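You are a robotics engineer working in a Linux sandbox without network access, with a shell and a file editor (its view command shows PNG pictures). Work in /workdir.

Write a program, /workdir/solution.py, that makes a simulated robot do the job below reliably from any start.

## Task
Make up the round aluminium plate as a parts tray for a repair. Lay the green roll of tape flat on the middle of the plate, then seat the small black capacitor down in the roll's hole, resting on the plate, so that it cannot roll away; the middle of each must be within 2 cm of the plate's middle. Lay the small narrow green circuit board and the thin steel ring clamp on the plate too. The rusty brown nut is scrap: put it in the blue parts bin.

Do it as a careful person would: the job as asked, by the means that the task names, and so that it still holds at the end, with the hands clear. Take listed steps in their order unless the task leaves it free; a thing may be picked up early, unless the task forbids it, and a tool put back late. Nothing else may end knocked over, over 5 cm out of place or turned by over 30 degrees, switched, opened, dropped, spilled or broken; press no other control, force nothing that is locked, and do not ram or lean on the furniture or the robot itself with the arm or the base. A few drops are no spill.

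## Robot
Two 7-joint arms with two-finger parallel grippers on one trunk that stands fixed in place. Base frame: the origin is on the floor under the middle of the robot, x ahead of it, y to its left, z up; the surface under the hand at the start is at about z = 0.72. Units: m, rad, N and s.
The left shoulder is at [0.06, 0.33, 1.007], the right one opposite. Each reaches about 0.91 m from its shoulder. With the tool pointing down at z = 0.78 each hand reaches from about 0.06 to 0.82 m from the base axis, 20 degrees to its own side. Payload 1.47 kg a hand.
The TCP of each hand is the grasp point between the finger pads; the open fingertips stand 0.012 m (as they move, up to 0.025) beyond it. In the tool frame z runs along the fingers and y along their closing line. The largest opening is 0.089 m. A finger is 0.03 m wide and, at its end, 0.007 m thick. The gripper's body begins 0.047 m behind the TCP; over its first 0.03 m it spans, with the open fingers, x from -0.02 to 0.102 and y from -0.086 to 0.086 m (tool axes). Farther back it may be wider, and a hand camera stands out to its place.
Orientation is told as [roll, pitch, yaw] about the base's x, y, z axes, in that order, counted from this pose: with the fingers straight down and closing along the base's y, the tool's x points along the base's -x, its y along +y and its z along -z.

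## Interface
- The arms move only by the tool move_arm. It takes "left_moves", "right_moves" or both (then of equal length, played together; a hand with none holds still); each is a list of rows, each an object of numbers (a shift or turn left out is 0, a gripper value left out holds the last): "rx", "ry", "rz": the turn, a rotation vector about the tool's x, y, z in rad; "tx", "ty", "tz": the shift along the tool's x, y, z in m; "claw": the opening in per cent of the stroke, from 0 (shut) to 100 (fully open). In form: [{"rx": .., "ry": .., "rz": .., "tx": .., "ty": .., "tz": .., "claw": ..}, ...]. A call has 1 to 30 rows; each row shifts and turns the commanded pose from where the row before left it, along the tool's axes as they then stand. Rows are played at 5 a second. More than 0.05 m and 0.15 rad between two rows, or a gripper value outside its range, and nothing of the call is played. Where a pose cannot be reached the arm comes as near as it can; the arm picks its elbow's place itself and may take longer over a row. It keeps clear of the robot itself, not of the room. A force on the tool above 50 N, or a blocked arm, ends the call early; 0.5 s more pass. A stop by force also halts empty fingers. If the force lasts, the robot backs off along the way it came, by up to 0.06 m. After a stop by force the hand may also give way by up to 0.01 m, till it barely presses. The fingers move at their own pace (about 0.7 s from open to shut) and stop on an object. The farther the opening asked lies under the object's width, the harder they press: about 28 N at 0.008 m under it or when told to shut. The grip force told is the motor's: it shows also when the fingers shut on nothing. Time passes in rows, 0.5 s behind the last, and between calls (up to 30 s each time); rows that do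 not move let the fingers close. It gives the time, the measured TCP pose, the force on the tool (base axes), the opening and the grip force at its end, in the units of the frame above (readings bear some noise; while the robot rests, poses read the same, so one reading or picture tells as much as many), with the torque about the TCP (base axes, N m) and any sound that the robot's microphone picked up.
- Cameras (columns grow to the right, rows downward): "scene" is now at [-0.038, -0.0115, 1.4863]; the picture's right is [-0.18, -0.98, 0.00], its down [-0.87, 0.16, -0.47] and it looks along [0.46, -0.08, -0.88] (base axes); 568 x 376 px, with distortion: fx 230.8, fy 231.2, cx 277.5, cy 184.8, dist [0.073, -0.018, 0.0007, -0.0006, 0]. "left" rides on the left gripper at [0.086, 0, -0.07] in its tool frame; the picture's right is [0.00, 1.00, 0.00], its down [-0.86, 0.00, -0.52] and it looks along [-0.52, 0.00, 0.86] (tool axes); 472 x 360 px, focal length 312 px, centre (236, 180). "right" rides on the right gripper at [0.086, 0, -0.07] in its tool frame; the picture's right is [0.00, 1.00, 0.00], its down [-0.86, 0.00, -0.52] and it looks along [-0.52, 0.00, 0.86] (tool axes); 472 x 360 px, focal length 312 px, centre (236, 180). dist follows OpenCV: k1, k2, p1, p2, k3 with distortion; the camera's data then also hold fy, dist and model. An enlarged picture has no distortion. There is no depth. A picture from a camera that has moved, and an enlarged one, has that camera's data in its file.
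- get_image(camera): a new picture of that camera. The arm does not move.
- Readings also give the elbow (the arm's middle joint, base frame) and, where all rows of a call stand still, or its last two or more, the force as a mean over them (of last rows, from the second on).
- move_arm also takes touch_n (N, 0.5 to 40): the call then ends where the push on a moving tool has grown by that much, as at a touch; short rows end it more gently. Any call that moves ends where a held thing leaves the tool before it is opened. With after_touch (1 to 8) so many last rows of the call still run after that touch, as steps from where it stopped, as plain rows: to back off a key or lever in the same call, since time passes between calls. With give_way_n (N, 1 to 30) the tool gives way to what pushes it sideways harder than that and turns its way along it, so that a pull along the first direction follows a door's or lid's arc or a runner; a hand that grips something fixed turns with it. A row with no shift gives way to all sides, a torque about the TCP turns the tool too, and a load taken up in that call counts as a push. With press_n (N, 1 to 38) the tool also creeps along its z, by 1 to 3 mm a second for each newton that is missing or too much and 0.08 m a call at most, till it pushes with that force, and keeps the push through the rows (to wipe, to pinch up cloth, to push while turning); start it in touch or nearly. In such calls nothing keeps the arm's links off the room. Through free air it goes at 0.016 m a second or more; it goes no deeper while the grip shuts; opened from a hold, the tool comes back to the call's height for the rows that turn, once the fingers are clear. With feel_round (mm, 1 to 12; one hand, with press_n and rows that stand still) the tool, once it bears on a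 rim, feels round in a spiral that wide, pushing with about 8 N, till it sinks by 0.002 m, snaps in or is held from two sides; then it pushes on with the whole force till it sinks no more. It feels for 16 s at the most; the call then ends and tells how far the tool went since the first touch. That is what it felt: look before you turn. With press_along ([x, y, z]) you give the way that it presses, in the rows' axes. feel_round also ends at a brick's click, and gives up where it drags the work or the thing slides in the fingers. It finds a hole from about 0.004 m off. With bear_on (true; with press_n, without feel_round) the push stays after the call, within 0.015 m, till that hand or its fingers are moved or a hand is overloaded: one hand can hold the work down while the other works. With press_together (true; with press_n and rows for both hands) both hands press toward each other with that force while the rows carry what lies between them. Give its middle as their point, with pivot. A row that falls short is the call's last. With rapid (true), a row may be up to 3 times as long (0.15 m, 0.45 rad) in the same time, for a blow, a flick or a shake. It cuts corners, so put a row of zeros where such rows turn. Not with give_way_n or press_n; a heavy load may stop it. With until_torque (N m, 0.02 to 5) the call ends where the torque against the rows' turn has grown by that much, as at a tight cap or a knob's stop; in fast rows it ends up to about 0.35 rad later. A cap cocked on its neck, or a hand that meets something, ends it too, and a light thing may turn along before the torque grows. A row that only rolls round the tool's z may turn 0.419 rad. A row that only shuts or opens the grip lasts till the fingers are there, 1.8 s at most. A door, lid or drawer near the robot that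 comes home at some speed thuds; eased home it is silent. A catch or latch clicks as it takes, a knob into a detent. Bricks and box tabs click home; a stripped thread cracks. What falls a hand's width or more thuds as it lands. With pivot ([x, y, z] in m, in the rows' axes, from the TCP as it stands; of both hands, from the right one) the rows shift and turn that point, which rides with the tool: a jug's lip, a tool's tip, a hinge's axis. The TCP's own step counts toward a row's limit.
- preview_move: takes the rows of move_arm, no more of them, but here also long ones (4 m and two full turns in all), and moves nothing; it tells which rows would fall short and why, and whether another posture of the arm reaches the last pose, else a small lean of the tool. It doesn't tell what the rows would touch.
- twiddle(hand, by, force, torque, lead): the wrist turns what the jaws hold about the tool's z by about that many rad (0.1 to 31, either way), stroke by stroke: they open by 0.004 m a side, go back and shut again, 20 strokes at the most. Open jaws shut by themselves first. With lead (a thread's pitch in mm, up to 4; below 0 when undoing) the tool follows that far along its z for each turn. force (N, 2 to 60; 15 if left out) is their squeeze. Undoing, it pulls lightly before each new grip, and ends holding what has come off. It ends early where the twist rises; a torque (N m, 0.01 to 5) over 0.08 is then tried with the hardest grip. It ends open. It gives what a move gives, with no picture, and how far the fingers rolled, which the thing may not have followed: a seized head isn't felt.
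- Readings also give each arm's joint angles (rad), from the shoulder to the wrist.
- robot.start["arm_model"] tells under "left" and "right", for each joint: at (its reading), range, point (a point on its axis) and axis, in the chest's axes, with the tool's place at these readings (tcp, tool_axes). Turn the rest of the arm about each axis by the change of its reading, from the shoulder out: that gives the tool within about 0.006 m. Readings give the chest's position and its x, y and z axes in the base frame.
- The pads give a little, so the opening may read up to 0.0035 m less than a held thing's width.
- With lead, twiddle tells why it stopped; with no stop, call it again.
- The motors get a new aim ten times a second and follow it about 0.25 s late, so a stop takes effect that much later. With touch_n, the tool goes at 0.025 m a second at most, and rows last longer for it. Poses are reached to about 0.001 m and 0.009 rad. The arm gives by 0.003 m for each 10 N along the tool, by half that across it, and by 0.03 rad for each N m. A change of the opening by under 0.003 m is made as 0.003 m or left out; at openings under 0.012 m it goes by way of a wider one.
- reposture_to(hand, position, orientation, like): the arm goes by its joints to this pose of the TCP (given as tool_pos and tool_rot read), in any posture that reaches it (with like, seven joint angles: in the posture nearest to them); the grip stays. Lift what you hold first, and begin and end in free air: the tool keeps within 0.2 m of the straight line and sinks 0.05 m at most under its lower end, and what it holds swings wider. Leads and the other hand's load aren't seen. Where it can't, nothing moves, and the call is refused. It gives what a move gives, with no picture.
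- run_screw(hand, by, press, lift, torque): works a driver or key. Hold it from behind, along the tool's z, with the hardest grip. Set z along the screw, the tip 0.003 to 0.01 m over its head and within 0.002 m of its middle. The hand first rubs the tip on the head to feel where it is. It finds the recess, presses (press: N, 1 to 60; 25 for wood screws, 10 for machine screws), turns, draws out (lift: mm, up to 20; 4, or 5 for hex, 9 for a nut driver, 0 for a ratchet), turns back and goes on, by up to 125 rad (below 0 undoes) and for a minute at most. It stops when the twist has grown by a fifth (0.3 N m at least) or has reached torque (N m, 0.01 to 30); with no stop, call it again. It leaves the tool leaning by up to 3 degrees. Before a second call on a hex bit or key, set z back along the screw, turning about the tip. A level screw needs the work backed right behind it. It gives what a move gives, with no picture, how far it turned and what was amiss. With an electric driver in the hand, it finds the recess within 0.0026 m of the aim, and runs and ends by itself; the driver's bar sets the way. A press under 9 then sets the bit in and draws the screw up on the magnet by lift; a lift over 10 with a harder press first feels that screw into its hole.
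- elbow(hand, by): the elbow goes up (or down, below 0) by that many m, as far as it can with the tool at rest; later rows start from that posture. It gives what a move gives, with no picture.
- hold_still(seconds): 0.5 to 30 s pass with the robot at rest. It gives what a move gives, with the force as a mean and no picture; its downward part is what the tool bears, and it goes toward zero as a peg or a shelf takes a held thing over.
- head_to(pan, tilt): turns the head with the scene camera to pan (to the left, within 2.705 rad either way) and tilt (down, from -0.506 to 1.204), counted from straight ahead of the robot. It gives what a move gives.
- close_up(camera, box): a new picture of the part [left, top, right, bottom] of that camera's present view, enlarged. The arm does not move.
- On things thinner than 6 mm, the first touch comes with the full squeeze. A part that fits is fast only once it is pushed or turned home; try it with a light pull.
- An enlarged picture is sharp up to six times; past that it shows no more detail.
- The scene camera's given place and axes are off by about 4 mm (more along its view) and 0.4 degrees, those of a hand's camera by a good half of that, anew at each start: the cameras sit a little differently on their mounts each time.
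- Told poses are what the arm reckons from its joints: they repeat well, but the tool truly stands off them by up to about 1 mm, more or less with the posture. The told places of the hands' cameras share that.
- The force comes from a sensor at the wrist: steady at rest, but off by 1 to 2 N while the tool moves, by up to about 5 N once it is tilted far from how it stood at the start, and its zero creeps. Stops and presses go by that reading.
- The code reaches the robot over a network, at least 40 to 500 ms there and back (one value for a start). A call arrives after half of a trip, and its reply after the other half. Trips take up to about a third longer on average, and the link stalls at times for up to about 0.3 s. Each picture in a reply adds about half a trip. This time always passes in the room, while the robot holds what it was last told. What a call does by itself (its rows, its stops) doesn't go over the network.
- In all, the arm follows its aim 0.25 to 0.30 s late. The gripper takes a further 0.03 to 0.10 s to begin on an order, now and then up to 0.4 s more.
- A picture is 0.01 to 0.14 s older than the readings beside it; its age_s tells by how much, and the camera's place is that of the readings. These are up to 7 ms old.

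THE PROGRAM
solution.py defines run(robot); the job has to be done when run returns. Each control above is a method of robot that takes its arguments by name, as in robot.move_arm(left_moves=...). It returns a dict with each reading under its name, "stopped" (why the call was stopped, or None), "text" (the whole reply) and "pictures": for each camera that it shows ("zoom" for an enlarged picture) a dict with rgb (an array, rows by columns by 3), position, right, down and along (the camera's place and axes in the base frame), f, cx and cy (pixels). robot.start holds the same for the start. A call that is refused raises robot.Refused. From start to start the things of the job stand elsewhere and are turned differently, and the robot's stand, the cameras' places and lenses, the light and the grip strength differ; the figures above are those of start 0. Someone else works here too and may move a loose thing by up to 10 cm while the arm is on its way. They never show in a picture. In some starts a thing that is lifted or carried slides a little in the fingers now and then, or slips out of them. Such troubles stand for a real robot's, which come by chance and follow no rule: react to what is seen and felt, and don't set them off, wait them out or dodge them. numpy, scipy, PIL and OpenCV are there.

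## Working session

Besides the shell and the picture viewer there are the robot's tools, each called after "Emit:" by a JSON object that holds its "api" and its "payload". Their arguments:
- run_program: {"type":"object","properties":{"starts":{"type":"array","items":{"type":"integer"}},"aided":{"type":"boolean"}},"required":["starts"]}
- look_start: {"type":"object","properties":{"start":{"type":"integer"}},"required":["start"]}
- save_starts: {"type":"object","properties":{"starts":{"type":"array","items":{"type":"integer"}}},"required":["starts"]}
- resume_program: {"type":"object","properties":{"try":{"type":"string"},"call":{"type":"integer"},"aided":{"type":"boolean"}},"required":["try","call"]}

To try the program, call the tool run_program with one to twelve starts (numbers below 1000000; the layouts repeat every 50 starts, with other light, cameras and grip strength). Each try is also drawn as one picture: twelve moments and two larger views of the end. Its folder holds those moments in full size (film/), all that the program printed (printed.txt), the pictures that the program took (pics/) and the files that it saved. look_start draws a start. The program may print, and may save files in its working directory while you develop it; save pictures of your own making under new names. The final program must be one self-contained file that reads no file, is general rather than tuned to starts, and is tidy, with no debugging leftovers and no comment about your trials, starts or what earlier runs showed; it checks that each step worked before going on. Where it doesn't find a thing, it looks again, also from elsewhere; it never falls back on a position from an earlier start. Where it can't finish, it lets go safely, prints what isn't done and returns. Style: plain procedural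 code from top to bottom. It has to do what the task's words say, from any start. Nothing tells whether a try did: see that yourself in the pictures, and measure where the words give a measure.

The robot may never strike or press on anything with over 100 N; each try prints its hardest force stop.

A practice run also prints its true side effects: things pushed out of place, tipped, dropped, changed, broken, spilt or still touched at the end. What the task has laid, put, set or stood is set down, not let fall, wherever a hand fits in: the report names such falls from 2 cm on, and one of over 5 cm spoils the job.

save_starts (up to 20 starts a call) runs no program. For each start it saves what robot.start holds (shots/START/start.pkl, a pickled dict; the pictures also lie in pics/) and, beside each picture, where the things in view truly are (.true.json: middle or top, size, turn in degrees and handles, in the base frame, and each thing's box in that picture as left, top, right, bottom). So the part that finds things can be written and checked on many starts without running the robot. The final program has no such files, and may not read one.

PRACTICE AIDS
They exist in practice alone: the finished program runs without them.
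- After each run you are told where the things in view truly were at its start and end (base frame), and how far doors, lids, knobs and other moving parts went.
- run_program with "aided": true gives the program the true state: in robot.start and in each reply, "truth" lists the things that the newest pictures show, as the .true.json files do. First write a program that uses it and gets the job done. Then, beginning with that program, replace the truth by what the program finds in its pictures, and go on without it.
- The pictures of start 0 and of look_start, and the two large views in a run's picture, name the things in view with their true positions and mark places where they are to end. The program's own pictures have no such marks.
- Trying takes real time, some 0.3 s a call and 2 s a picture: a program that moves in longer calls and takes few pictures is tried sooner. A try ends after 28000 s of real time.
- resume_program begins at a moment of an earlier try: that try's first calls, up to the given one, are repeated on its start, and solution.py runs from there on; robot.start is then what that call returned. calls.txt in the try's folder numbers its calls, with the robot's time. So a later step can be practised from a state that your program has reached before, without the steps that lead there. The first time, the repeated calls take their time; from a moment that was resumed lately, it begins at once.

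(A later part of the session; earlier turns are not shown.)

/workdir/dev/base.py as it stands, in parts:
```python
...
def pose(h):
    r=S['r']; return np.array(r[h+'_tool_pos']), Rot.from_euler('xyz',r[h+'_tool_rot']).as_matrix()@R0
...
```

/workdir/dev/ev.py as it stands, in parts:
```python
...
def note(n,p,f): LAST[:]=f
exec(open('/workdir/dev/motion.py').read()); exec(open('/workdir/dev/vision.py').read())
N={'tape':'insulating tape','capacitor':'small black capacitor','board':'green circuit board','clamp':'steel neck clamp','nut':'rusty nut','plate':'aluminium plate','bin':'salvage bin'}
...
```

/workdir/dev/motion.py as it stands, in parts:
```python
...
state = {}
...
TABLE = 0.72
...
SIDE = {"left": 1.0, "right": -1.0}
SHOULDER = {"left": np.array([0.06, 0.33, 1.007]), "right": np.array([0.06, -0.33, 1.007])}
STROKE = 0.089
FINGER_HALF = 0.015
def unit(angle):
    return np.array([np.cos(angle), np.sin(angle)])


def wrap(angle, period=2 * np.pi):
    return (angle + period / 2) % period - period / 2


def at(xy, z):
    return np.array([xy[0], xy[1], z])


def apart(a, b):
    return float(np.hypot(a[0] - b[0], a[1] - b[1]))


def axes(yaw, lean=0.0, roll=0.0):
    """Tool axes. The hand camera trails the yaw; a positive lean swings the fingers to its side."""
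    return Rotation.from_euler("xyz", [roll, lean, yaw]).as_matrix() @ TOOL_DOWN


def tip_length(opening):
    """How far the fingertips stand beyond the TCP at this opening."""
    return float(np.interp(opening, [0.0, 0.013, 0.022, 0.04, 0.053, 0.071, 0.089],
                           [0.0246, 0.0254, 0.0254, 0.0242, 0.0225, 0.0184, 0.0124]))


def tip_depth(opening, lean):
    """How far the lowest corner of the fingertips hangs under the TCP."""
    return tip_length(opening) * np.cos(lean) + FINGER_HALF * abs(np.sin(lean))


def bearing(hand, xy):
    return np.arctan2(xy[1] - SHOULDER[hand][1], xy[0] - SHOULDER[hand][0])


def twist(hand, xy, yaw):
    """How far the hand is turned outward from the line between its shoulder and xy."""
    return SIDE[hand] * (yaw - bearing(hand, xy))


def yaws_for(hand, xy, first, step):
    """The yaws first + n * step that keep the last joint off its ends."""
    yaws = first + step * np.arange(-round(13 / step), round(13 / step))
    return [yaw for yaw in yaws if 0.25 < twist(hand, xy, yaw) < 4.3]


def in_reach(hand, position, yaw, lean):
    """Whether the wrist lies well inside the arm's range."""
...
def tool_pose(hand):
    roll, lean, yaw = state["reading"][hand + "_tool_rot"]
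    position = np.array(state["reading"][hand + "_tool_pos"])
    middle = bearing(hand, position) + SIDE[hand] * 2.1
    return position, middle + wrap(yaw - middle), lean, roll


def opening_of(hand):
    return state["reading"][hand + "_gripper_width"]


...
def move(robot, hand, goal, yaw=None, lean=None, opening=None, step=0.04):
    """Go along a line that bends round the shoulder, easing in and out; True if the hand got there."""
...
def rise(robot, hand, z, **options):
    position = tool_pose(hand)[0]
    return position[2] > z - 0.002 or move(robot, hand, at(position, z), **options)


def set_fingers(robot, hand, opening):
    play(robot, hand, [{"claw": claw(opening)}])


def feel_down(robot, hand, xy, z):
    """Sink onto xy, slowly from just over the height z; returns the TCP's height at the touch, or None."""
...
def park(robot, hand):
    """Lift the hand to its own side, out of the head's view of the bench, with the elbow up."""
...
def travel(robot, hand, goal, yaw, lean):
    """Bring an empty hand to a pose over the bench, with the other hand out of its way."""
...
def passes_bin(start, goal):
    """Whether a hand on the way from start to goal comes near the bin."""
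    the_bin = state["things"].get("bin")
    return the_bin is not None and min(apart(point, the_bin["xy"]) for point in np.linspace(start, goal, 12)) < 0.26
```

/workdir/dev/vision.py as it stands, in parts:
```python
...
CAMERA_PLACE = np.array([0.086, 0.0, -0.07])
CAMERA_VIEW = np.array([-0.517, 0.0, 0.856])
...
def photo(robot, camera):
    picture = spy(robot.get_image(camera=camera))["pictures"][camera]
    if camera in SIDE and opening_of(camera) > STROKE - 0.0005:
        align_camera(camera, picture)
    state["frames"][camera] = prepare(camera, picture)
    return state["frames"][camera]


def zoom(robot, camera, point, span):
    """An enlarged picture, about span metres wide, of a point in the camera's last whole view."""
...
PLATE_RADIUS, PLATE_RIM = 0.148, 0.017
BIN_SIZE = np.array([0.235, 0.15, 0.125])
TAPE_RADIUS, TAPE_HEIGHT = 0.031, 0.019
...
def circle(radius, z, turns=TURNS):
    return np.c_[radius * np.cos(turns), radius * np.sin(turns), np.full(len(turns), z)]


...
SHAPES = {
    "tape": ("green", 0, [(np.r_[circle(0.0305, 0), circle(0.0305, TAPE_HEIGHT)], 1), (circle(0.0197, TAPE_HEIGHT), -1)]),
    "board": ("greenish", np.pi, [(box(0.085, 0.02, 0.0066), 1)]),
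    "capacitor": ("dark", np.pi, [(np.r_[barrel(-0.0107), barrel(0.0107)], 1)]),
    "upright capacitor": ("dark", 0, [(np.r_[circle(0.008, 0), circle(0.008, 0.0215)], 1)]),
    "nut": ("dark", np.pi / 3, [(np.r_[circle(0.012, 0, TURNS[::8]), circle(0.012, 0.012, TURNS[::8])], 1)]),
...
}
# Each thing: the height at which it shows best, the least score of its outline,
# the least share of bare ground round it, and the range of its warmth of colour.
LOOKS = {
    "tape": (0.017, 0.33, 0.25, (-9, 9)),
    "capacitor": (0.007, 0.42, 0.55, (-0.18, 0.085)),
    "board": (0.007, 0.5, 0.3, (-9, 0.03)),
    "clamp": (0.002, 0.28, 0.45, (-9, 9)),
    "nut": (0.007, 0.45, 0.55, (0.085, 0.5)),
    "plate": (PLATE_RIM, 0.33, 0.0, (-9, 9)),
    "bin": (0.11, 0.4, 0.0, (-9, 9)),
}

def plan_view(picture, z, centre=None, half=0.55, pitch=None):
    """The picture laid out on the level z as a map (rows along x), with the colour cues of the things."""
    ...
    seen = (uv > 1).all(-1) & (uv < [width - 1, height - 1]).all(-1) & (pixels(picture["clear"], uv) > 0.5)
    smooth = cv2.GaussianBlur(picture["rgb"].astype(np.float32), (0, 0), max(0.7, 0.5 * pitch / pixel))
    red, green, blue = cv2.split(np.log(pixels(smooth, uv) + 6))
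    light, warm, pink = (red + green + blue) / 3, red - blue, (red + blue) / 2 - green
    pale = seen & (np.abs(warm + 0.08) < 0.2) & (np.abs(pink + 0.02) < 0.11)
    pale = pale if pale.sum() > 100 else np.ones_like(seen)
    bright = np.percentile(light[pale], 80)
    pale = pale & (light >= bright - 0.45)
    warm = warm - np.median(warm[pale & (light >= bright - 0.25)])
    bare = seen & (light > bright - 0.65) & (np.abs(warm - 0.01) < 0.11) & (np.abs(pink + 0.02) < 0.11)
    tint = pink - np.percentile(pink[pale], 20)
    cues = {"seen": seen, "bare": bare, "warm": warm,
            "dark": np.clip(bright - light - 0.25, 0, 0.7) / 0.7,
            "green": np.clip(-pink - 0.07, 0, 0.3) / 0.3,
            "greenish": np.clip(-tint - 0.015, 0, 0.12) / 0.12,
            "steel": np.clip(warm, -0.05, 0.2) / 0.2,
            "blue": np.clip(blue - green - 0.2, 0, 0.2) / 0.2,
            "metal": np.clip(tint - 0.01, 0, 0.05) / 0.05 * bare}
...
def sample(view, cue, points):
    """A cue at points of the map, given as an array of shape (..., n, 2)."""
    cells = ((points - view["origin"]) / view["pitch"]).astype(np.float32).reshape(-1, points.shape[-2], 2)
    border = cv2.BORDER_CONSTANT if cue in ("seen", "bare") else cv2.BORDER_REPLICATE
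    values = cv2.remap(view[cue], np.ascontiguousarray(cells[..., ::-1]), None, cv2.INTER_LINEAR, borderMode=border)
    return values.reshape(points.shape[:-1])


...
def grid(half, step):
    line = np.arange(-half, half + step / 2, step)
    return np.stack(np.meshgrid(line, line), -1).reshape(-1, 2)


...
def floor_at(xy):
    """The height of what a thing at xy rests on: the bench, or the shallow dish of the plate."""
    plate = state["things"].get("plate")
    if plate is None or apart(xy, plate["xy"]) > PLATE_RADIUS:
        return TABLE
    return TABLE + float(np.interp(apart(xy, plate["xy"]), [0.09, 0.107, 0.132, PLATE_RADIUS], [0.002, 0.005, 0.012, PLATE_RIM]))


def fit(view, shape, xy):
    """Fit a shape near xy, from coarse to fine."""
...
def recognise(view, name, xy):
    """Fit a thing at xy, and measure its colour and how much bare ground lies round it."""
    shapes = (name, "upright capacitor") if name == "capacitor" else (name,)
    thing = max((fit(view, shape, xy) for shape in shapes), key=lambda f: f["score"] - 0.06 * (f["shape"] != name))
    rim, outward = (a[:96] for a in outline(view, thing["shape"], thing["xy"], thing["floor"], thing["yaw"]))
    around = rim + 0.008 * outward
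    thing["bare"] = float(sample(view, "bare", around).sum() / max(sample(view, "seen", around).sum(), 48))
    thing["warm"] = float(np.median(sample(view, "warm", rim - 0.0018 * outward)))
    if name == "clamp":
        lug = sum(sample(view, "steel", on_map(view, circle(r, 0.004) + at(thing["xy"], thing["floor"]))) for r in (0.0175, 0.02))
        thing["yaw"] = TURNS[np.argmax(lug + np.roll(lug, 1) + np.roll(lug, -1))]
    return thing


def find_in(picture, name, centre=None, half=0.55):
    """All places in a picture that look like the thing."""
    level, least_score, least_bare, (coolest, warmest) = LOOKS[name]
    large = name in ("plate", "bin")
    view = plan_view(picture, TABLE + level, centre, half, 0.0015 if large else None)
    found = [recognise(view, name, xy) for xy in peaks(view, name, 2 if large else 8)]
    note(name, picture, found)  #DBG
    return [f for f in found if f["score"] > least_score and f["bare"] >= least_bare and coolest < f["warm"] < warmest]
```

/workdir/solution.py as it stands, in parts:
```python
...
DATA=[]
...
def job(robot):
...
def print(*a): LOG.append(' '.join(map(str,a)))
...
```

View /workdir/v/a.png

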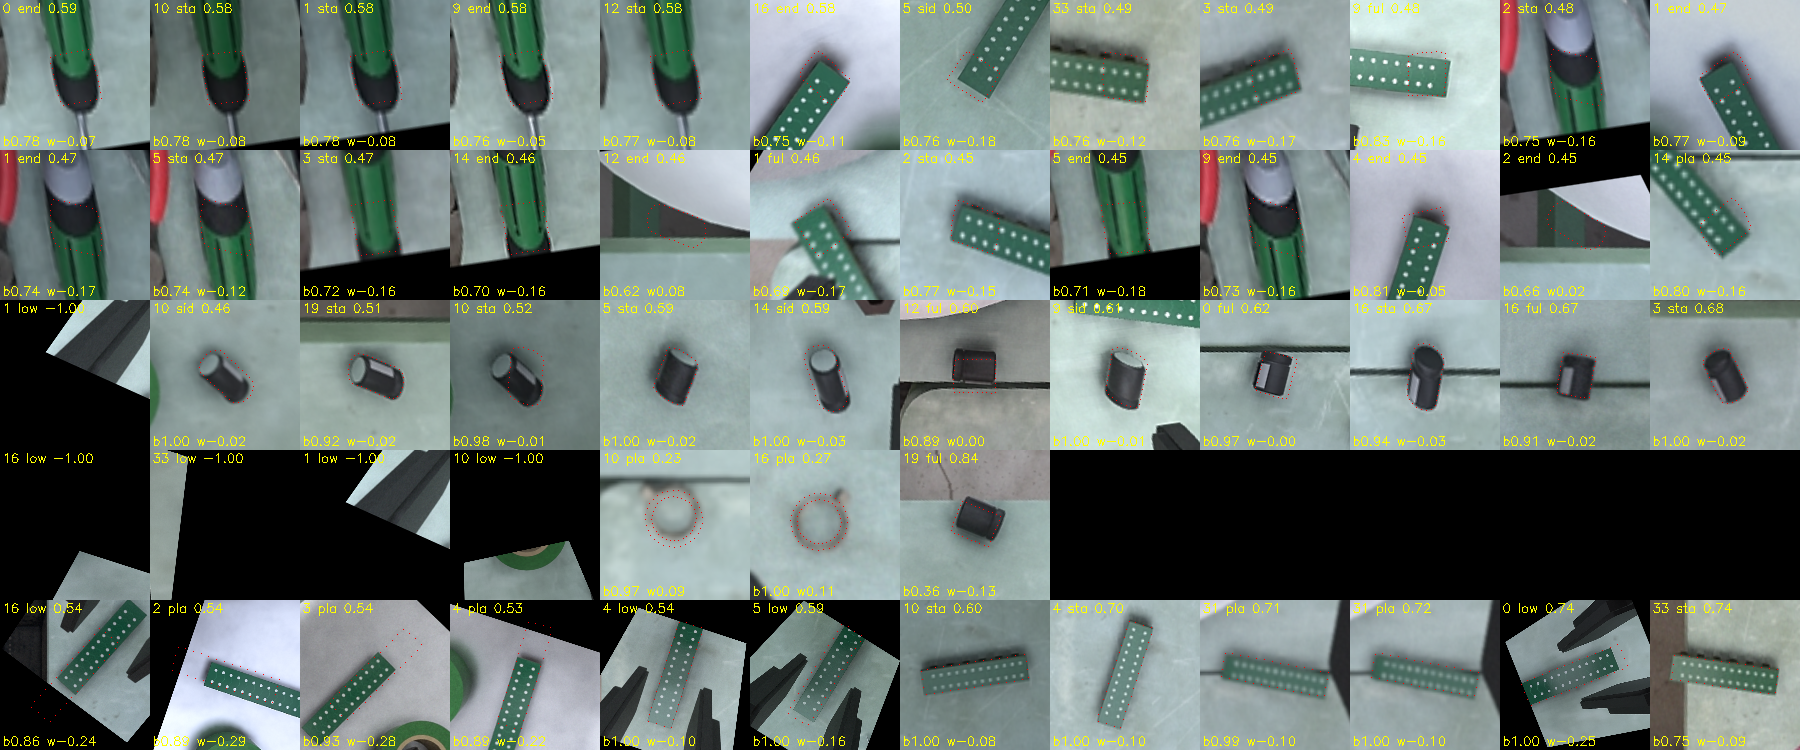

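```bash
cd /workdir && python3 - <<'E'
s=open('dev/vision.py').read()
s=s.replace('''    warm = warm - np.median(warm[pale & (light >= bright - 0.25)])
''','''    warm = warm - np.percentile(warm[pale], 20) - 0.02
''')
s=s.replace('''    if name == "clamp":
        lug =''','''    thing["green"] = float(sample(view, "green", rim - 0.0025 * outward).mean())
    if name == "clamp":
        lug =''')
s=s.replace('''# Each thing: the height at which it shows best, the least score of its outline,
# the least share of bare ground round it, and the range of its warmth of colour.
LOOKS = {
    "tape": (0.017, 0.33, 0.25, (-9, 9)),
    "capacitor": (0.007, 0.42, 0.55, (-0.18, 0.085)),
    "board": (0.007, 0.5, 0.3, (-9, 0.03)),
    "clamp": (0.002, 0.28, 0.45, (-9, 9)),
    "nut": (0.007, 0.45, 0.55, (0.085, 0.5)),
    "plate": (PLATE_RIM, 0.33, 0.0, (-9, 9)),
    "bin": (0.11, 0.4, 0.0, (-9, 9)),
}''','''# Each thing: the height at which it shows best, and the ranges in which its measures must lie.
LOOKS = {
    "tape": (0.017, {"score": (0.3, 2), "bare": (0.25, 2)}),
    "capacitor": (0.007, {"score": (0.42, 2), "bare": (0.5, 2), "warm": (-0.15, 0.085), "green": (-1, 0.08)}),
    "board": (0.007, {"score": (0.5, 2), "bare": (0.3, 2), "warm": (-2, 0.03)}),
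    "clamp": (0.002, {"score": (0.27, 2), "bare": (0.45, 2)}),
    "nut": (0.007, {"score": (0.45, 2), "bare": (0.5, 2), "warm": (0.085, 0.5), "green": (-1, 0.08)}),
    "plate": (PLATE_RIM, {"score": (0.4, 2)}),
    "bin": (0.11, {"score": (0.4, 2)}),
}''')
s=s.replace('''    level, least_score, least_bare, (coolest, warmest) = LOOKS[name]''','''    level, ranges = LOOKS[name]''')
s=s.replace('''if f["score"] > least_score and f["bare"] >= least_bare and coolest < f["warm"] < warmest]''','''if all(low < f[measure] < high for measure, (low, high) in ranges.items())]''')
open('dev/vision.py','w').write(s)
E
cat > dev/job.py <<'E'


# ---------------------------------------------------------------- keeping track of things
PARTS = ("tape", "capacitor", "board", "clamp", "nut")
BENCH_VIEWS = [(x, y) for y in (0.02, 0.4) for x in (0.3, 0.52, 0.74)]
SWEEP = [("left", (0.36, 0.45)), ("left", (0.6, 0.35)), ("left", (0.36, 0.15)), ("left", (0.68, 0.08)),
         ("right", (0.42, -0.05)), ("right", (0.42, -0.35))]


def update(name, pictures, centre=None, half=0.55):
    """Note the likeliest place of a thing in these pictures; False if they do not show it."""
    found = [f for picture in pictures for f in find_in(picture, name, centre, half)]
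    found = [f for f in found if f["xy"][0] > 0.1 and min(apart(f["xy"], s) for s in SHOULDER.values()) < 0.92]
    doubt = lambda f: sum(0.3 for other, xy in state["vain"] if other == name and apart(xy, f["xy"]) < 0.02)
    if found:
        state["things"][name] = max(found, key=lambda f: f["score"] + 0.3 * f["bare"] - doubt(f))
    return bool(found)


def survey(robot, names):
    """Look over the bench with the head, both hands out of the way."""
    for hand in sorted(state["out"]):
        park(robot, hand)
    photo(robot, "scene")
    pictures = [zoom(robot, "scene", at((0.43, -0.15), TABLE), 1.0)]
    for name in {"plate", "bin"} & set(names):
        update(name, pictures)
    pictures += [zoom(robot, "scene", at(xy, TABLE), 0.52) for xy in BENCH_VIEWS]
    for name in set(names) - {"plate", "bin"}:
        update(name, pictures)
    log('survey', {n: (t['xy'].round(3), round(t['score'], 2), err(n)) for n, t in state['things'].items() if n in names})  #DBG


def overlook(robot, xy, height, hand=None):
    """Look down on xy from high up; returns the hand that did and its picture, or None."""
    poses = []
    for side in [hand] if hand else SIDE:
        for turn in (0.6, 1.5, 2.4):
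            for lean in (0.35, 0.2, 0.0, -0.2):
                yaw = bearing(side, xy) + SIDE[side] * turn
                eye, view = axes(yaw, lean) @ CAMERA_PLACE, axes(yaw, lean) @ CAMERA_VIEW
                position = at(xy - eye[:2] + view[:2] * (height + eye[2]) / view[2], TABLE + height)
                if in_reach(side, position, yaw, lean):
                    cost = 0.1 * turn - lean + (0.0 if side in state["out"] else 0.5 - 0.05 * SIDE[side])
                    poses.append((cost, side, position, yaw, lean))
    for _, side, position, yaw, lean in sorted(poses, key=lambda pose: pose[0])[:2]:
        if state["out"] == {side}:
            rise(robot, side, TABLE + 0.15)
        if travel(robot, side, position, yaw, lean):
            return side, photo(robot, side)
    return None


def search(robot, name):
    """Find a thing that is not where it was: from above that place, from the head, then along the bench."""
    log('  search', name)  #DBG
    lost = state["things"].pop(name, None)
    places = [(None, lost["xy"])] if lost else []
    for hand, xy in places + [("head", None)] + SWEEP:
        if hand == "head":
            survey(robot, [name])
        else:
            looked = overlook(robot, np.array(xy), 0.2 if name == "clamp" else 0.3, hand)
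            if looked:
                update(name, [looked[1]])
        if name in state["things"]:
            return True
    return False


def follow(robot, name):
    """See from the head whether someone has moved the plate or the bin, and if so go by its new place."""
    old = state["things"][name]
    update(name, [zoom(robot, "scene", at(old["xy"], TABLE + 0.03), 0.8)], old["xy"], 0.32)
    shift = state["things"][name]["xy"] - old["xy"]
    if np.linalg.norm(shift) < 0.035:
        state["things"][name] = old
        return False
    log('  !! follow', name, shift)  #DBG
    for part in state["done"] - {"nut"} if name == "plate" else ():
        state["things"][part]["xy"] = state["things"][part]["xy"] + shift
    return True


def discs(name):
    """A thing's footprint as discs (middle, radius)."""
    thing = state["things"][name]
    if name == "board":
        return [(thing["xy"] + along * unit(thing["yaw"]), 0.012) for along in np.linspace(-0.034, 0.034, 7)]
    if name == "clamp":
        return [(thing["xy"], 0.016), (thing["xy"] + 0.018 * unit(thing["yaw"]), 0.006)]
    return [(thing["xy"], {"tape": TAPE_RADIUS, "plate": PLATE_RADIUS}.get(name, 0.0125))]


def overlap(points, names, margin):
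    """How far the points reach into the footprints of the named things, widened by a margin."""
    depths = [radius + margin - np.linalg.norm(points - middle, axis=-1).min()
              for name in names if name in state["things"] for middle, radius in discs(name)]
    return max(depths + [0.0])


def lies_on_plate(name):
    """Whether all of a part lies inside the plate's rim, and not on another part."""
    middles = np.array([middle for middle, _ in discs(name)])
    inside = np.linalg.norm(middles - state["things"]["plate"]["xy"], axis=1).max() < PLATE_RADIUS - 0.03
    return inside and overlap(middles, state["done"] - {name, "nut"}, 0.006) == 0


def capacitor_in_hole(picture):
    """Whether the tape's hole, seen from above, shows something black and not just the bright plate."""
    tape = state["things"]["tape"]
    view = plan_view(picture, tape["floor"] + 0.012, tape["xy"], 0.1)
    points = tape["xy"] + np.array([p for p in grid(0.013, 0.001) if np.hypot(*p) < 0.013])
    black = (sample(view, "dark", points) > 0.75) & (sample(view, "warm", points) < 0.14)
    log('    hole black %.2f' % black.mean())  #DBG
    return black.mean() > 0.15


def inspect_plate(robot):
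    """Measure the plate and what lies on it from above, and note which steps hold."""
    things, done = state["things"], state["done"]
    for _ in range(3):
        old = things["plate"]
        looked = overlook(robot, old["xy"], 0.3)
        if looked and update("plate", [looked[1]]):
            if apart(things["plate"]["xy"], old["xy"]) < 0.04:
                break
        elif not search(robot, "plate"):
            things["plate"] = old
            return
    else:
        return
    middle = things["plate"]["xy"]
    picture = zoom(robot, looked[0], at(middle, TABLE), 0.32)
    shown = [name for name in ("tape", "board", "clamp") if update(name, [picture], middle, 0.16)]
    done &= {"nut"}
    if "tape" in shown and apart(things["tape"]["xy"], middle) < 0.008:
        done.add("tape")
    if "tape" in shown and apart(things["tape"]["xy"], middle) < 0.11 and capacitor_in_hole(picture):
        things["capacitor"] = dict(things["tape"], shape="capacitor")
        done.add("capacitor")
    for name in ("board", "clamp"):
        if name in shown and lies_on_plate(name):
            done.add(name)
    log('  plate', err('plate'), {n: (round(things[n]['score'], 2), round(apart(things[n]['xy'], middle), 3), err(n)) for n in shown}, sorted(done))  #DBG


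def inspect_bin(robot):
    """Measure the bin from above, and note whether the nut lies in it."""
    old = state["things"]["bin"]
    looked = overlook(robot, old["xy"], 0.36, "right")
    if not (looked and update("bin", [looked[1]], old["xy"], 0.3)):
        if not search(robot, "bin"):
            state["things"]["bin"] = old
        return
    the_bin = state["things"]["bin"]
    view = plan_view(looked[1], TABLE + 0.01, the_bin["xy"], 0.2)
    ground = np.array([the_bin["xy"] + u * unit(the_bin["yaw"]) + v * unit(the_bin["yaw"] + np.pi / 2)
                       for u, v in grid(0.096, 0.002) if abs(v) < 0.058])
    other_colour = (sample(view, "blue", ground) < 0.2) & (sample(view, "seen", ground) > 0.5)
    log('  bin', err('bin'), 'area mm2', other_colour.sum() * 4)  #DBG
    if other_colour.sum() * 0.002 ** 2 > 0.0001:
        state["done"].add("nut")


# ---------------------------------------------------------------- picking up
# The ways to pinch each shape: yaw of the hand against the shape's, width, height of the part,
# height of the fingertips over the ground, how far askew the fingers may close, and a cost.
# The capacitor is held high, so that it reaches into the tape's hole when the fingers rest on the tape.
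GRIPS = {
    "tape": [(0.0, 0.062, 0.010, 0.003, 0.0, 0.0)],
    "capacitor": [(np.pi / 2, 0.022, 0.012, 0.007, 0.0, 0.0), (0.0, 0.016, 0.008, 0.003, 0.0, 0.9)],
    "upright capacitor": [(0.0, 0.016, 0.018, 0.012, 0.0, 0.0)],
    "board": [(0.0, 0.020, 0.006, 0.001, 1.05, 0.0)],
    "clamp": [(0.0, 0.031, 0.002, 0.0003, 0.0, 0.0)],
    "nut": [(0.0, 0.021, 0.007, 0.001, 0.0, 0.0)],
}
HAND_HULL = np.array([(x, y, z) for x, half, z in ((0.115, 0.025, -0.05), (0.02, 0.086, -0.05), (-0.03, 0.07, -0.06),
                                                  (-0.05, 0.04, -0.13), (-0.05, 0.04, -0.22)) for y in (-half, half)])
HOVER = 0.09


def finger_marks(xy, yaw, opening):
    """Where the two fingers come down."""
    return np.array([xy + along * unit(yaw) + side * (opening / 2 + out) * unit(yaw + np.pi / 2)
                     for along in (-FINGER_HALF, 0, FINGER_HALF) for side in (1, -1) for out in (0.0, 0.009)])


def into_bin(position, yaw, lean):
    """How far the body of the hand would reach into the bin, widened by a margin."""
    the_bin = state["things"].get("bin")
    if the_bin is None:
        return 0.0
    hull = position + HAND_HULL @ axes(yaw, lean).T - at(the_bin["xy"], TABLE)
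    outside = np.c_[np.abs(hull[:, :2] @ unit(the_bin["yaw"])) - BIN_SIZE[0] / 2,
                    np.abs(hull[:, :2] @ unit(the_bin["yaw"] + np.pi / 2)) - BIN_SIZE[1] / 2, hull[:, 2] - BIN_SIZE[2]]
    return max(0.0, 0.025 - outside.max(1).min())


def grasps(name, hand):
    """All the ways in which a hand could take a part where it lies, each with a cost."""
    part = state["things"][name]
    period = SHAPES[part["shape"]][1]
    others = [other for other in PARTS if other != name and not (name == "tape" and other in state["done"] & {"capacitor"})]
    others += ["plate"] if part["floor"] == TABLE else []
    for turn, width, height, clear, most_skew, cost in GRIPS[part["shape"]]:
        square = part["yaw"] + turn
        for yaw in yaws_for(hand, part["xy"], square, np.pi / 24):
            skew = abs(wrap(yaw - square, period)) if period else 0.0
            lug = abs(np.sin(yaw - square)) if name == "clamp" else 0.0
            for shift in (0.0, 0.007, -0.007) if skew < most_skew + 0.01 else ():
                xy = part["xy"] + shift * unit(yaw)
                for lean in np.arange(0.0, 0.95, 0.05):
                    slope = max(np.tan(lean), 1e-3)
                    inset = min(FINGER_HALF, 0.5 * (height - clear) * (1 / slope - slope))
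                    corner = axes(yaw, lean) @ [-FINGER_HALF, 0, tip_length(width)]
                    position = at(xy + inset * unit(yaw), part["floor"] + clear) - corner
                    if in_reach(hand, position, yaw, lean) and in_reach(hand, position + [0, 0, HOVER], yaw, lean):
                        break
                else:
                    continue
                wrist = twist(hand, xy, yaw)
                across = width / np.cos(skew) + min(2 * FINGER_HALF, height * (1 / slope + slope)) * np.tan(skew)
                opening = across + 0.012 * lug + (0.02 if name == "tape" else 0.014)
                if opening > STROKE + 0.004 or (lean > 0.3 and wrist > 1.5 and (hand == "right" or wrist < 2.85)):
                    continue
                marks = finger_marks(xy, yaw, opening)
                clutter = (sample(part["view"], "seen", marks) - sample(part["view"], "bare", marks)).mean()
                failures = sum(apart(place, part["xy"]) < 0.01 and abs(wrap(yaw - tried, np.pi)) < 0.4 for place, tried in state["failed"])
                price = (cost + 2 * skew + 2 * lean + 0.1 * wrist + max(0.0, lug - 0.5) + 60 * abs(shift) + 1.5 * clutter
                         + 150 * overlap(marks, others, 0.003) + 150 * into_bin(position, yaw, lean) + 0.5 * failures)
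                yield {"name": name, "hand": hand, "position": position, "yaw": yaw, "lean": lean, "width": width,
                       "clear": clear, "opening": min(opening, STROKE), "cost": price}


def choose_grasp(name, last=None):
    """The best grasp, with a liking for the last one chosen. Only the right hand reaches the bin."""
    liking = {"left": 5.0, "right": 0.0} if name == "nut" else {"left": 0.0, "right": 0.3}
    change = lambda g: 0.0 if last is None else 0.5 if g["hand"] != last["hand"] else 0.3 * min(1.5, abs(g["yaw"] - last["yaw"]))
    options = [grasp for hand in SIDE for grasp in grasps(name, hand)]
    if name == "nut" and any(g["hand"] == "left" and g["lean"] < 0.2 for g in options):
        options = [g for g in options if g["lean"] < (0.2 if g["hand"] == "left" else 0.01)]
    return min(options, key=lambda g: g["cost"] + liking[g["hand"]] + change(g), default=None)


def still_there(robot, hand, name):
    """Look at a part again; True if it lies as it did."""
    old = state["things"][name]
    if not update(name, [photo(robot, hand)], old["xy"], 0.07):
        log('    not seen', name)  #DBG
        return False
    new = state["things"][name]
    period = SHAPES[new["shape"]][1]
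    turned = abs(wrap(new["yaw"] - old["yaw"], period)) if period else 0.0
    log('    again', name, '%.2f' % new['score'], 'moved %.1f mm %.2f' % (1000 * apart(new["xy"], old["xy"]), turned), err(name))  #DBG
    return apart(new["xy"], old["xy"]) < 0.004 and turned < 0.3


def approach(robot, name):
    """Bring open fingers just over a part that is seen to lie still; returns the grasp, or None."""
    grasp = None
    for _ in range(8):
        if name not in state["things"] and not search(robot, name):
            return None
        hover = choose_grasp(name, grasp)
        if hover is None:
            log('  no grasp', state['things'][name]['xy'])  #DBG
            state["vain"].append((name, state["things"][name]["xy"]))
            search(robot, name)
            continue
        hand, expected = hover["hand"], state["things"][name]["xy"]
        if not travel(robot, hand, hover["position"] + [0, 0, HOVER], hover["yaw"], hover["lean"]):
            state["failed"].append((expected, hover["yaw"]))
            continue
        if not update(name, [photo(robot, hand)], expected, 0.2):
            state["failed"].append((expected, hover["yaw"]))
            state["vain"].append((name, expected))
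            if not search(robot, name):
                return None
            continue
        grasp = choose_grasp(name, hover)
        log('    hover', name, '%.2f' % state['things'][name]['score'], err(name), grasp and (grasp['hand'], 'yaw %.2f lean %.2f cost %.2f open %.3f w %.3f' % (grasp['yaw'], grasp['lean'], grasp['cost'], grasp['opening'], grasp['width'])))  #DBG
        if not grasp or grasp["hand"] != hand or apart(grasp["position"], hover["position"]) > 0.03 or abs(grasp["yaw"] - hover["yaw"]) > 0.35:
            continue
        low = at(grasp["position"], state["things"][name]["floor"] + 0.027 + tip_depth(grasp["opening"], grasp["lean"]))
        before = state["things"][name]["xy"]
        if move(robot, hand, low, grasp["yaw"], grasp["lean"], grasp["opening"]) and still_there(robot, hand, name):
            grasp["position"][:2] += (state["things"][name]["xy"] - before) / 2
            return grasp
    return None


def holds(hold):
    return opening_of(hold["hand"]) > hold["width"] - 0.0065


def pick(robot, name):
    """Pinch a part and lift it a little; returns the hold, or None."""
    hold = approach(robot, name)
    if hold is None:
        return None
    hand, lean, part = hold["hand"], hold["lean"], state["things"][name]
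    touch = feel_down(robot, hand, hold["position"], part["floor"] + tip_depth(hold["opening"], lean))
    floor = None if touch is None else touch - tip_depth(opening_of(hand), lean)
    log('  floor', floor, part['floor'], state['reading'][hand + '_joint angles'])  #DBG
    if floor is not None and floor < part["floor"] + (0.004 if part["floor"] == TABLE else 0.009):
        move(robot, hand, at(hold["position"], floor + hold["clear"] + tip_depth(hold["width"], lean)))
        state["hold"] = hold
        set_fingers(robot, hand, hold["width"] - 0.009)
        position = tool_pose(hand)[0]
        hold["hang"] = position[2] - min(floor, part["floor"] + 0.001)
        hold["ahead"] = (part["xy"] - position[:2]) @ unit(hold["yaw"])
        # Tape that is on the plate already is barely lifted, so that it takes along what is in its hole.
        hold["level"] = part["floor"] + 0.002 if name == "tape" and part["floor"] > TABLE else max(TABLE + 0.033, floor + 0.02)
        log('  width', opening_of(hand), state['reading'][hand + '_grasp_force'], 'ahead %.4f' % hold['ahead'])  #DBG
        if holds(hold) and opening_of(hand) < hold["width"] + 0.008:
            if move(robot, hand, at(position, hold["level"] + hold["hang"]), step=0.01) and holds(hold):
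                return hold
        log('  !! grip failed', opening_of(hand), state['reading']['stopped'])  #DBG
        let_go(robot)
    state["failed"].append((part["xy"], hold["yaw"]))
    rise(robot, hand, TABLE + 0.1)
    return None


# ---------------------------------------------------------------- setting down
def tcp_over(hold, xy, yaw, level):
    """Where the TCP stands when the held part is over xy with its underside at this level."""
    return at(xy - hold["ahead"] * unit(yaw), level + hold["hang"])


def carry(robot, hold, xy, yaw, level=None):
    goal = tcp_over(hold, xy, yaw, level or hold["level"])
    return move(robot, hold["hand"], goal, yaw, step=0.03) and holds(hold)


def lower(robot, hold, xy, floor):
    """Lower the held part onto xy; True if it came to rest at that height."""
    goal = tcp_over(hold, xy, tool_pose(hold["hand"])[1], floor)
    touch = feel_down(robot, hold["hand"], goal, goal[2])
    log('  lower', hold['name'], 'touch %s mm' % (touch and round(1000 * (touch - goal[2]), 1)), opening_of(hold['hand']))  #DBG
    hold["resting"] = touch is not None
    return touch is not None and touch < goal[2] + 0.0045 and holds(hold)


def let_go(robot):
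    """Open the fingers, first setting down what they still hold in the air, and draw the hand up."""
    hold = state.pop("hold", None)
    if hold is None:
        return
    hand, name = hold["hand"], hold["name"]
    position, yaw, _, _ = tool_pose(hand)
    xy = position[:2] + hold.get("ahead", 0.0) * unit(yaw)
    if not holds(hold): log('  !! LOST', name, position, state['reading']['stopped'])  #DBG
    if holds(hold) and "hang" in hold and not hold.get("resting"):
        lower(robot, hold, xy, floor_at(xy))
    set_fingers(robot, hand, max(hold["width"], opening_of(hand)) + (0.016 if name == "tape" else 0.009))
    rise(robot, hand, tool_pose(hand)[0][2] + 0.02, step=0.007)
    rise(robot, hand, TABLE + (0.19 if passes_bin(position, position) else 0.1))
    state["things"][name] = dict(state["things"][name], xy=xy, floor=floor_at(xy))


def choose_place(hold):
    """Where on the plate the held part goes, and the hand's yaw there; None if out of reach."""
    name, hand, things = hold["name"], hold["hand"], state["things"]
    middle, yaw_now = things["plate"]["xy"], tool_pose(hand)[1]
    others = [other for other in PARTS if other != name]
    places = []
    for yaw in yaws_for(hand, middle, yaw_now, np.pi / 12):
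        if name in ("tape", "capacitor"):
            spots = [middle if name == "tape" else things["tape"]["xy"]]
        else:
            out = 0.07 * unit(yaw + np.pi / 2) if name == "board" else 0.068 * unit(yaw)
            spots = [middle + out, middle - out]
        for xy in spots:
            position = tcp_over(hold, xy, yaw, floor_at(xy))
            if not all(in_reach(hand, position + [0, 0, up], yaw, hold["lean"]) for up in (0.0, 0.06)):
                continue
            cost = 0.2 * abs(yaw - yaw_now) + 150 * into_bin(position, yaw, hold["lean"])
            if name != "capacitor":
                body = xy + np.outer(np.linspace(-1, 1, 5) * (0.035 if name == "board" else 0.012), unit(yaw))
                marks = finger_marks(xy, yaw, hold["width"] + 0.012)
                around = [other for other in others if name != "tape" or other != "capacitor"]
                cost += 50 * overlap(marks, around, 0.006) + 100 * overlap(body, around, 0.022)
            places.append((cost, xy, yaw))
    return min(places, key=lambda place: place[0])[1:] if places else None


def aim_at_hole(robot, hand):
    """With the capacitor over the tape, see where the tape truly is; True if it is right below."""
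    old = state["things"]["tape"]["xy"]
    picture = photo(robot, hand)
    if not update("tape", [picture], old, 0.1):
        log('    tape not seen')  #DBG
        update("tape", [zoom(robot, "scene", at(old, TABLE), 0.45)], old, 0.16)
        return False
    log('    hole %.2f' % state['things']['tape']['score'], 'off %.1f' % (1000 * apart(state["things"]["tape"]["xy"], old)), err('tape'))  #DBG
    return apart(state["things"]["tape"]["xy"], old) < 0.004


def lay_on_plate(robot, name):
    hold = pick(robot, name)
    for _ in range(5 if hold else 0):
        place = choose_place(hold)
        if place is None:
            break
        xy, yaw = place
        hold["resting"] = False
        if not carry(robot, hold, xy, yaw):
            if holds(hold):
                continue
            break
        if name == "capacitor":
            if not aim_at_hole(robot, hold["hand"]):
                continue
            xy = state["things"]["tape"]["xy"]
        elif follow(robot, "plate"):
            continue
        floor = floor_at(xy) + (TAPE_HEIGHT - hold["clear"] if name == "capacitor" else 0.0)
        if lower(robot, hold, xy, floor) or not holds(hold):
            break
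        rise(robot, hold["hand"], hold["level"] + hold["hang"])
        hold["resting"] = False
    let_go(robot)
    inspect_plate(robot)


def pass_to_right_hand(robot, hold):
    """Set the nut down on a bare stretch of bench that the right hand reaches."""
    middle = state["things"]["plate"]["xy"]
    view = plan_view(zoom(robot, "scene", at(middle + [0, 0.15], TABLE), 0.8), TABLE, middle, 0.4, 0.002)
    ring = np.concatenate([circle(radius, 0)[:, :2] for radius in (0.0, 0.02, 0.04, 0.06)])
    spots = [xy for xy in middle + grid(0.3, 0.015) if apart(xy, middle) > PLATE_RADIUS + 0.04 and xy[1] > middle[1]
             and all(0.27 < apart(xy, shoulder) < 0.66 for shoulder in SHOULDER.values())]
    if spots:
        xy = max(spots, key=lambda p: sample(view, "bare", p + ring).mean() - 0.2 * abs(p[0] - middle[0]) - 0.2 * apart(p, middle))
        yaw = min(yaws_for(hold["hand"], xy, hold["yaw"], 0.2), key=lambda a: abs(a - hold["yaw"]))
        log('  relay', xy, sample(view, "bare", xy + ring).mean())  #DBG
        if carry(robot, hold, xy, yaw):
            lower(robot, hold, xy, TABLE)
    let_go(robot)


def put_in_bin(robot, hold):
    """Carry the nut low till near the bin, over its wall, and down to its floor."""
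    hand, over = hold["hand"], TABLE + BIN_SIZE[2] + 0.025
    for attempt in range(4):
        the_bin = state["things"]["bin"]
        yaws = yaws_for(hand, the_bin["xy"], the_bin["yaw"], np.pi)
        reaches = lambda a: in_reach(hand, tcp_over(hold, the_bin["xy"] + 0.035 * unit(a), a, over), a, hold["lean"])
        yaw = min(yaws, key=lambda a: abs(a - tool_pose(hand)[1]) + 10 * (not reaches(a)))
        xy = the_bin["xy"] + 0.035 * unit(yaw)
        away = tool_pose(hand)[0][:2] - the_bin["xy"]
        hold["resting"] = False
        if attempt == 0 and np.linalg.norm(away) > 0.3:
            carry(robot, hold, the_bin["xy"] + 0.28 * away / np.linalg.norm(away), yaw)
        if not (holds(hold) and rise(robot, hand, over + hold["hang"]) and holds(hold) and carry(robot, hold, xy, yaw, over)):
            if holds(hold):
                continue
            break
        if follow(robot, "bin"):
            continue
        seen = fit(plan_view(photo(robot, hand), TABLE + BIN_SIZE[2], the_bin["xy"], 0.2, 0.0015), "bin", the_bin["xy"])
        log('    bin held %.2f' % seen['score'], (1000 * (seen['xy'] - the_bin['xy'])).round(1), round(wrap(seen['yaw'] - the_bin['yaw'], np.pi), 2))  #DBG
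        if seen["score"] > 0.25 and abs((seen["xy"] - the_bin["xy"]) @ unit(yaw + np.pi / 2)) > 0.007:
            state["things"]["bin"] = seen
        elif lower(robot, hold, xy, TABLE + 0.004) or not holds(hold):
            break
    let_go(robot)


def scrap_nut(robot):
    hold = pick(robot, "nut")
    if hold and hold["hand"] == "left":
        pass_to_right_hand(robot, hold)
    elif hold:
        put_in_bin(robot, hold)
        inspect_bin(robot)


# ---------------------------------------------------------------- the job
STEPS = {"tape": "the tape is not on the middle of the plate", "capacitor": "the capacitor is not in the tape's hole",
         "board": "the circuit board is not on the plate", "clamp": "the ring clamp is not on the plate",
         "nut": "the nut is not in the bin"}
TRIES = 7


def do_job(robot):
    things, done = state["things"], state["done"]
    for hand in ("right", "left"):
        park(robot, hand)
    state["reading"] = robot.head_to(pan=0.15, tilt=1.0)
    survey(robot, ("plate", "bin") + PARTS)
    tries = dict.fromkeys(PARTS, TRIES)
    if "bin" in things or search(robot, "bin"):
        inspect_bin(robot)
    else:
        tries["nut"] = 0
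    if "plate" in things or search(robot, "plate"):
        inspect_plate(robot)
    else:
        return
    while True:
        waiting = [name for name in PARTS if name not in done and tries[name] > 0 and (name != "capacitor" or "tape" in done)]
        if not waiting:
            return
        name = waiting[0]
        tries[name] -= 1
        log(name, 'try', TRIES - tries[name], 't=%.0f' % state['reading']['time_s'])  #DBG
        if name not in things and not search(robot, name):
            tries[name] = min(tries[name] - 2, 1)
        elif name != "nut":
            lay_on_plate(robot, name)
        else:
            scrap_nut(robot)
            if "nut" in done or tries["nut"] <= 0:
                inspect_plate(robot)


def run(robot):
    state.clear()
    state.update(reading=robot.start, things={}, done=set(), out=set(), frames={}, vain=[], failed=[],
                 mounts={hand: (0.15, np.zeros(3)) for hand in SIDE})
    try:
        do_job(robot)
    except robot.Refused as refusal:
        print("The robot refused a call:", refusal)
    let_go(robot)
    for hand in sorted(state["out"]):
        park(robot, hand)
    for name, complaint in STEPS.items():
        if name not in state["done"]:
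            print("Not done:", complaint)
E
cat > dev/debug.py <<'E'


import pickle, traceback
LOG=[]; DATA=[]; TRUE={}; NOTES=[]
NAMES={'tape':'insulating tape','capacitor':'small black capacitor','board':'green circuit board','clamp':'steel neck clamp','nut':'rusty nut','plate':'aluminium plate','bin':'salvage bin'}
def log(*a): LOG.append(' '.join(map(str,a)).replace('np.float64','').replace('array',''))
def spy(r):
    for t in r.get('truth') or []:
        for k,n in NAMES.items():
            if t['name']==n:
                old=TRUE.get(k); TRUE[k]=t
                if old and apart(old['centre'],t['centre'])>0.004 and k not in state.get('touched',()): log('    (truth: %s moved %s -> %s tilt %s)'%(k,old['centre'],t['centre'],t['tilt']))
                if k!=state.get('hold',{}).get('name'): state.setdefault('touched',set()).discard(k)
    if 'hold' in state: state.setdefault('touched',set()).add(state['hold']['name'])
    return r
def keep(camera,pic): DATA.append(dict(camera=camera,at=len(LOG),pic={k:(v.astype(np.uint8) if k=='clear' else v) for k,v in pic.items()},truth=dict(TRUE),plate=state['things'].get('plate',{}).get('xy'),found=[]))
def note(name,pic,found):
    for d in DATA[::-1]:
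        if d['pic']['rgb'] is pic['rgb']: d['found'].append((name,[{k:v for k,v in f.items() if k!='view'} for f in found])); break
def err(name):
    if name not in TRUE: return ''
    t=state['things'][name]; e=t['xy']-TRUE[name]['centre'][:2]
    if name=='clamp': e=e+0.0033*unit(t['yaw'])
    return 'e%.1f'%(1000*np.linalg.norm(e))
_run=run
def run(robot):
    try: _run(robot)
    except Exception: log(traceback.format_exc()); print(traceback.format_exc())
    log('END',sorted(state['done']),'t=%.0f'%state['reading']['time_s'],{h:(round(float(m[0]),2),(m[1]*1000).round(1)) for h,m in state['mounts'].items()})
    pickle.dump(DATA,open('data.pkl','wb')); open('log.txt','w').write('\n'.join(LOG)+'\n')
E
cat > build.py <<'E'
import sys,re
src=''.join(open('/workdir/dev/%s.py'%n).read() for n in('motion','vision','job'))
if sys.argv[1:]==['final']:
    src=''.join(l for l in src.splitlines(True) if '#DBG' not in l)
    src=re.sub(r'spy\((robot\..*)\)(\["pictures"\]\[camera\])',r'\1\2',src); src=re.sub(r'spy\((robot\..*)\)\n',r'\1\n',src)
    assert 'spy' not in src and 'log(' not in src.replace('np.log(','')
else: src+=open('/workdir/dev/debug.py').read()
open('/workdir/solution.py','w').write(src); compile(src,'solution.py','exec'); print(len(src.splitlines()),'lines')
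E
python3 build.py
```

```text
1039 lines
```

Emit:
{"api": "run_program", "payload": {"starts": [3], "aided": true}}

```text
start 3: the program ran to its end; ended at 258 s after 132 calls; force stops 0; side effects: none; picture: runs/009_start3/film.png
truly, at the start (base frame, m): insulating tape middle [0.451, 0.237, 0.729], turned 92.0 degrees; aluminium plate middle [0.48, -0.064, 0.729], turned 86.0 degrees; small black capacitor middle [0.298, 0.159, 0.728], turned 27.0 degrees; green circuit board middle [0.766, 0.049, 0.723], turned -69.0 degrees; steel neck clamp middle [0.569, 0.22, 0.722], turned -103.0 degrees; rusty nut middle [0.423, 0.373, 0.726], turned 88.0 degrees; salvage bin middle [0.43, -0.398, 0.782], turned -165.0 degrees
truly, at the end (base frame, m): insulating tape middle [0.48, -0.063, 0.731], turned 92.0 degrees; aluminium plate middle [0.48, -0.064, 0.729], turned 86.0 degrees; small black capacitor middle [0.48, -0.063, 0.73], turned 27.0 degrees; green circuit board middle [0.422, -0.107, 0.725], turned -53.0 degrees; steel neck clamp middle [0.529, -0.013, 0.724], turned -103.0 degrees; rusty nut middle [0.438, -0.431, 0.73], turned 16.0 degrees; salvage bin middle [0.43, -0.398, 0.783], turned -165.0 degrees
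truly, parts that move: pliers handle turns from 0 (shut) to 32 (open) degrees: 0.1 at the start, 0.1 to 0.1 on the way, 0.1 at the end
```

```bash
cd /workdir && cat runs/009_start3/log.txt && cat runs/009_start3/printed.txt && wc -l dev/*.py
```

```text
survey {'bin': (([ 0.427, -0.392]), 0.64, 'e6.9'), 'plate': (([ 0.484, -0.066]), 0.81, 'e4.4'), 'board': (([0.773, 0.047]), 0.91, 'e7.2'), 'nut': (([0.429, 0.374]), 0.93, 'e5.8'), 'capacitor': (([0.301, 0.159]), 0.77, 'e2.9'), 'tape': (([0.456, 0.237]), 0.9, 'e5.5'), 'clamp': (([0.574, 0.217]), 0.59, 'e6.2')}
  bin e3.2 area mm2 0
  plate e2.3 {} []
tape try 1 t=25
    hover tape 0.96 e0.8 ('left', 'yaw 0.13 lean 0.00 cost 0.04 open 0.082 w 0.062')
    again tape 0.97 moved 0.2 mm 0.00 e0.6
  floor 0.7204333333333333 0.72 [0.696, 0.312, -0.414, 2.487, 0.332, 0.384, -3.019]
  width 0.0615 19.5 ahead -0.0002
    (truth: tape moved [0.451, 0.237, 0.729] -> [0.481, -0.062, 0.762] tilt 0)
  lower tape touch 0.4 mm 0.0615
    hole black 0.00
  plate e1.6 {'tape': (0.99, 0.001, 'e1.4')} ['tape']
capacitor try 1 t=61
    hover capacitor 0.73 e0.6 ('left', 'yaw 2.04 lean 0.00 cost 0.27 open 0.036 w 0.022')
    again capacitor 0.67 moved 0.4 mm 0.00 e0.4
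  floor 0.7203533333333334 0.72 [0.716, -0.009, -0.096, 2.876, -0.016, 0.274, -0.468]
  width 0.0219 24.7 ahead 0.0006
    (truth: capacitor moved [0.298, 0.159, 0.728] -> [0.48, -0.064, 0.761] tilt 1)
    hole 0.43 off 1.3 e0.4
  lower capacitor touch -0.2 mm 0.0219
    hole black 0.73
  plate e1.7 {'tape': (1.0, 0.001, 'e1.5')} ['capacitor', 'tape']
board try 1 t=97
    hover board 1.00 e0.2 ('left', 'yaw 2.20 lean 0.25 cost 1.70 open 0.041 w 0.020')
    again board 1.00 moved 0.4 mm 0.00 e0.5
  floor 0.7199806343310614 0.72 [0.401, 1.187, -0.129, 0.888, 0.328, 0.883, -0.761]
  width 0.0204 20.1 ahead -0.0084
    (truth: board moved [0.766, 0.049, 0.723] -> [0.423, -0.106, 0.758] tilt 0)
  lower board touch -0.2 mm 0.0201
    hole black 0.72
  plate e1.4 {'tape': (0.99, 0.001, 'e1.2'), 'board': (1.0, 0.072, 'e1.2')} ['board', 'capacitor', 'tape']
clamp try 1 t=134
    hover clamp 0.78 e0.6 ('left', 'yaw 0.79 lean 0.00 cost 0.10 open 0.051 w 0.031')
    again clamp 0.82 moved 0.4 mm 0.00 e0.8
  floor 0.7201992307692308 0.72 [0.433, 0.538, -0.215, 2.035, 0.199, 0.585, -2.276]
  width 0.0324 23.5 ahead 0.0000
    (truth: clamp moved [0.569, 0.22, 0.722] -> [0.528, -0.015, 0.755] tilt 0)
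  lower clamp touch 0.1 mm 0.0324
    hole black 0.72
  plate e1.3 {'tape': (1.0, 0.001, 'e1.3'), 'board': (1.0, 0.072, 'e1.2'), 'clamp': (0.71, 0.068, 'e1.3')} ['board', 'capacitor', 'clamp', 'tape']
nut try 1 t=166
    hover nut 0.92 e0.5 ('left', 'yaw 1.01 lean 0.00 cost 0.09 open 0.035 w 0.021')
    again nut 0.83 moved 0.2 mm 0.01 e0.3
  floor 0.7201733333333333 0.72 [0.168, 0.171, -0.258, 2.63, 0.122, 0.346, -2.337]
  width 0.024 24.7 ahead 0.0001
  relay [0.47929279 0.12995752] 1.0
  lower nut touch 0.4 mm 0.024
nut try 2 t=194
    hover nut 0.88 e2.0 ('right', 'yaw -0.05 lean 0.00 cost 0.09 open 0.035 w 0.021')
    again nut 0.84 moved 0.2 mm 0.07 e1.8
  floor 0.7202533333333333 0.72 [0.984, 0.812, -0.188, 1.534, 0.182, 0.815, -2.36]
  width 0.024 24.5 ahead 0.0002
    (truth: nut moved [0.48, 0.132, 0.726] -> [0.436, -0.431, 0.876] tilt 1)
    bin held 0.39 [1.4 0.5] 0.0
  lower nut touch -0.0 mm 0.024
  bin e2.8 area mm2 288
    hole black 0.72
  plate e2.7 {'tape': (0.99, 0.002, 'e2.5'), 'board': (1.0, 0.072, 'e3.0'), 'clamp': (0.7, 0.068, 'e2.7')} ['board', 'capacitor', 'clamp', 'nut', 'tape']
   reposture right [0.937, -0.592, -0.906, 1.798, -0.464, 1.719, -2.094]
     -> [-0.361, -0.271, -0.026, 1.824, -0.009, 1.587, -2.534] None
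END ['board', 'capacitor', 'clamp', 'nut', 'tape'] t=258 {'left': (0.62, ([ 0. , -0.2,  2.8])), 'right': (0.57, ([ 1.6,  0.4, -3.4]))}
  166 dev/aided1.py
   50 dev/base.py
   45 dev/cal.py
   29 dev/cal2.py
   30 dev/debug.py
   11 dev/ds.py
   27 dev/e1.py
   32 dev/e2.py
   19 dev/e3.py
   47 dev/ev.py
   23 dev/evp.py
  533 dev/job.py
   18 dev/kin.py
  198 dev/motion.py
    9 dev/rep.py
  278 dev/vision.py
   30 dev/vw.py
 1545 total
```

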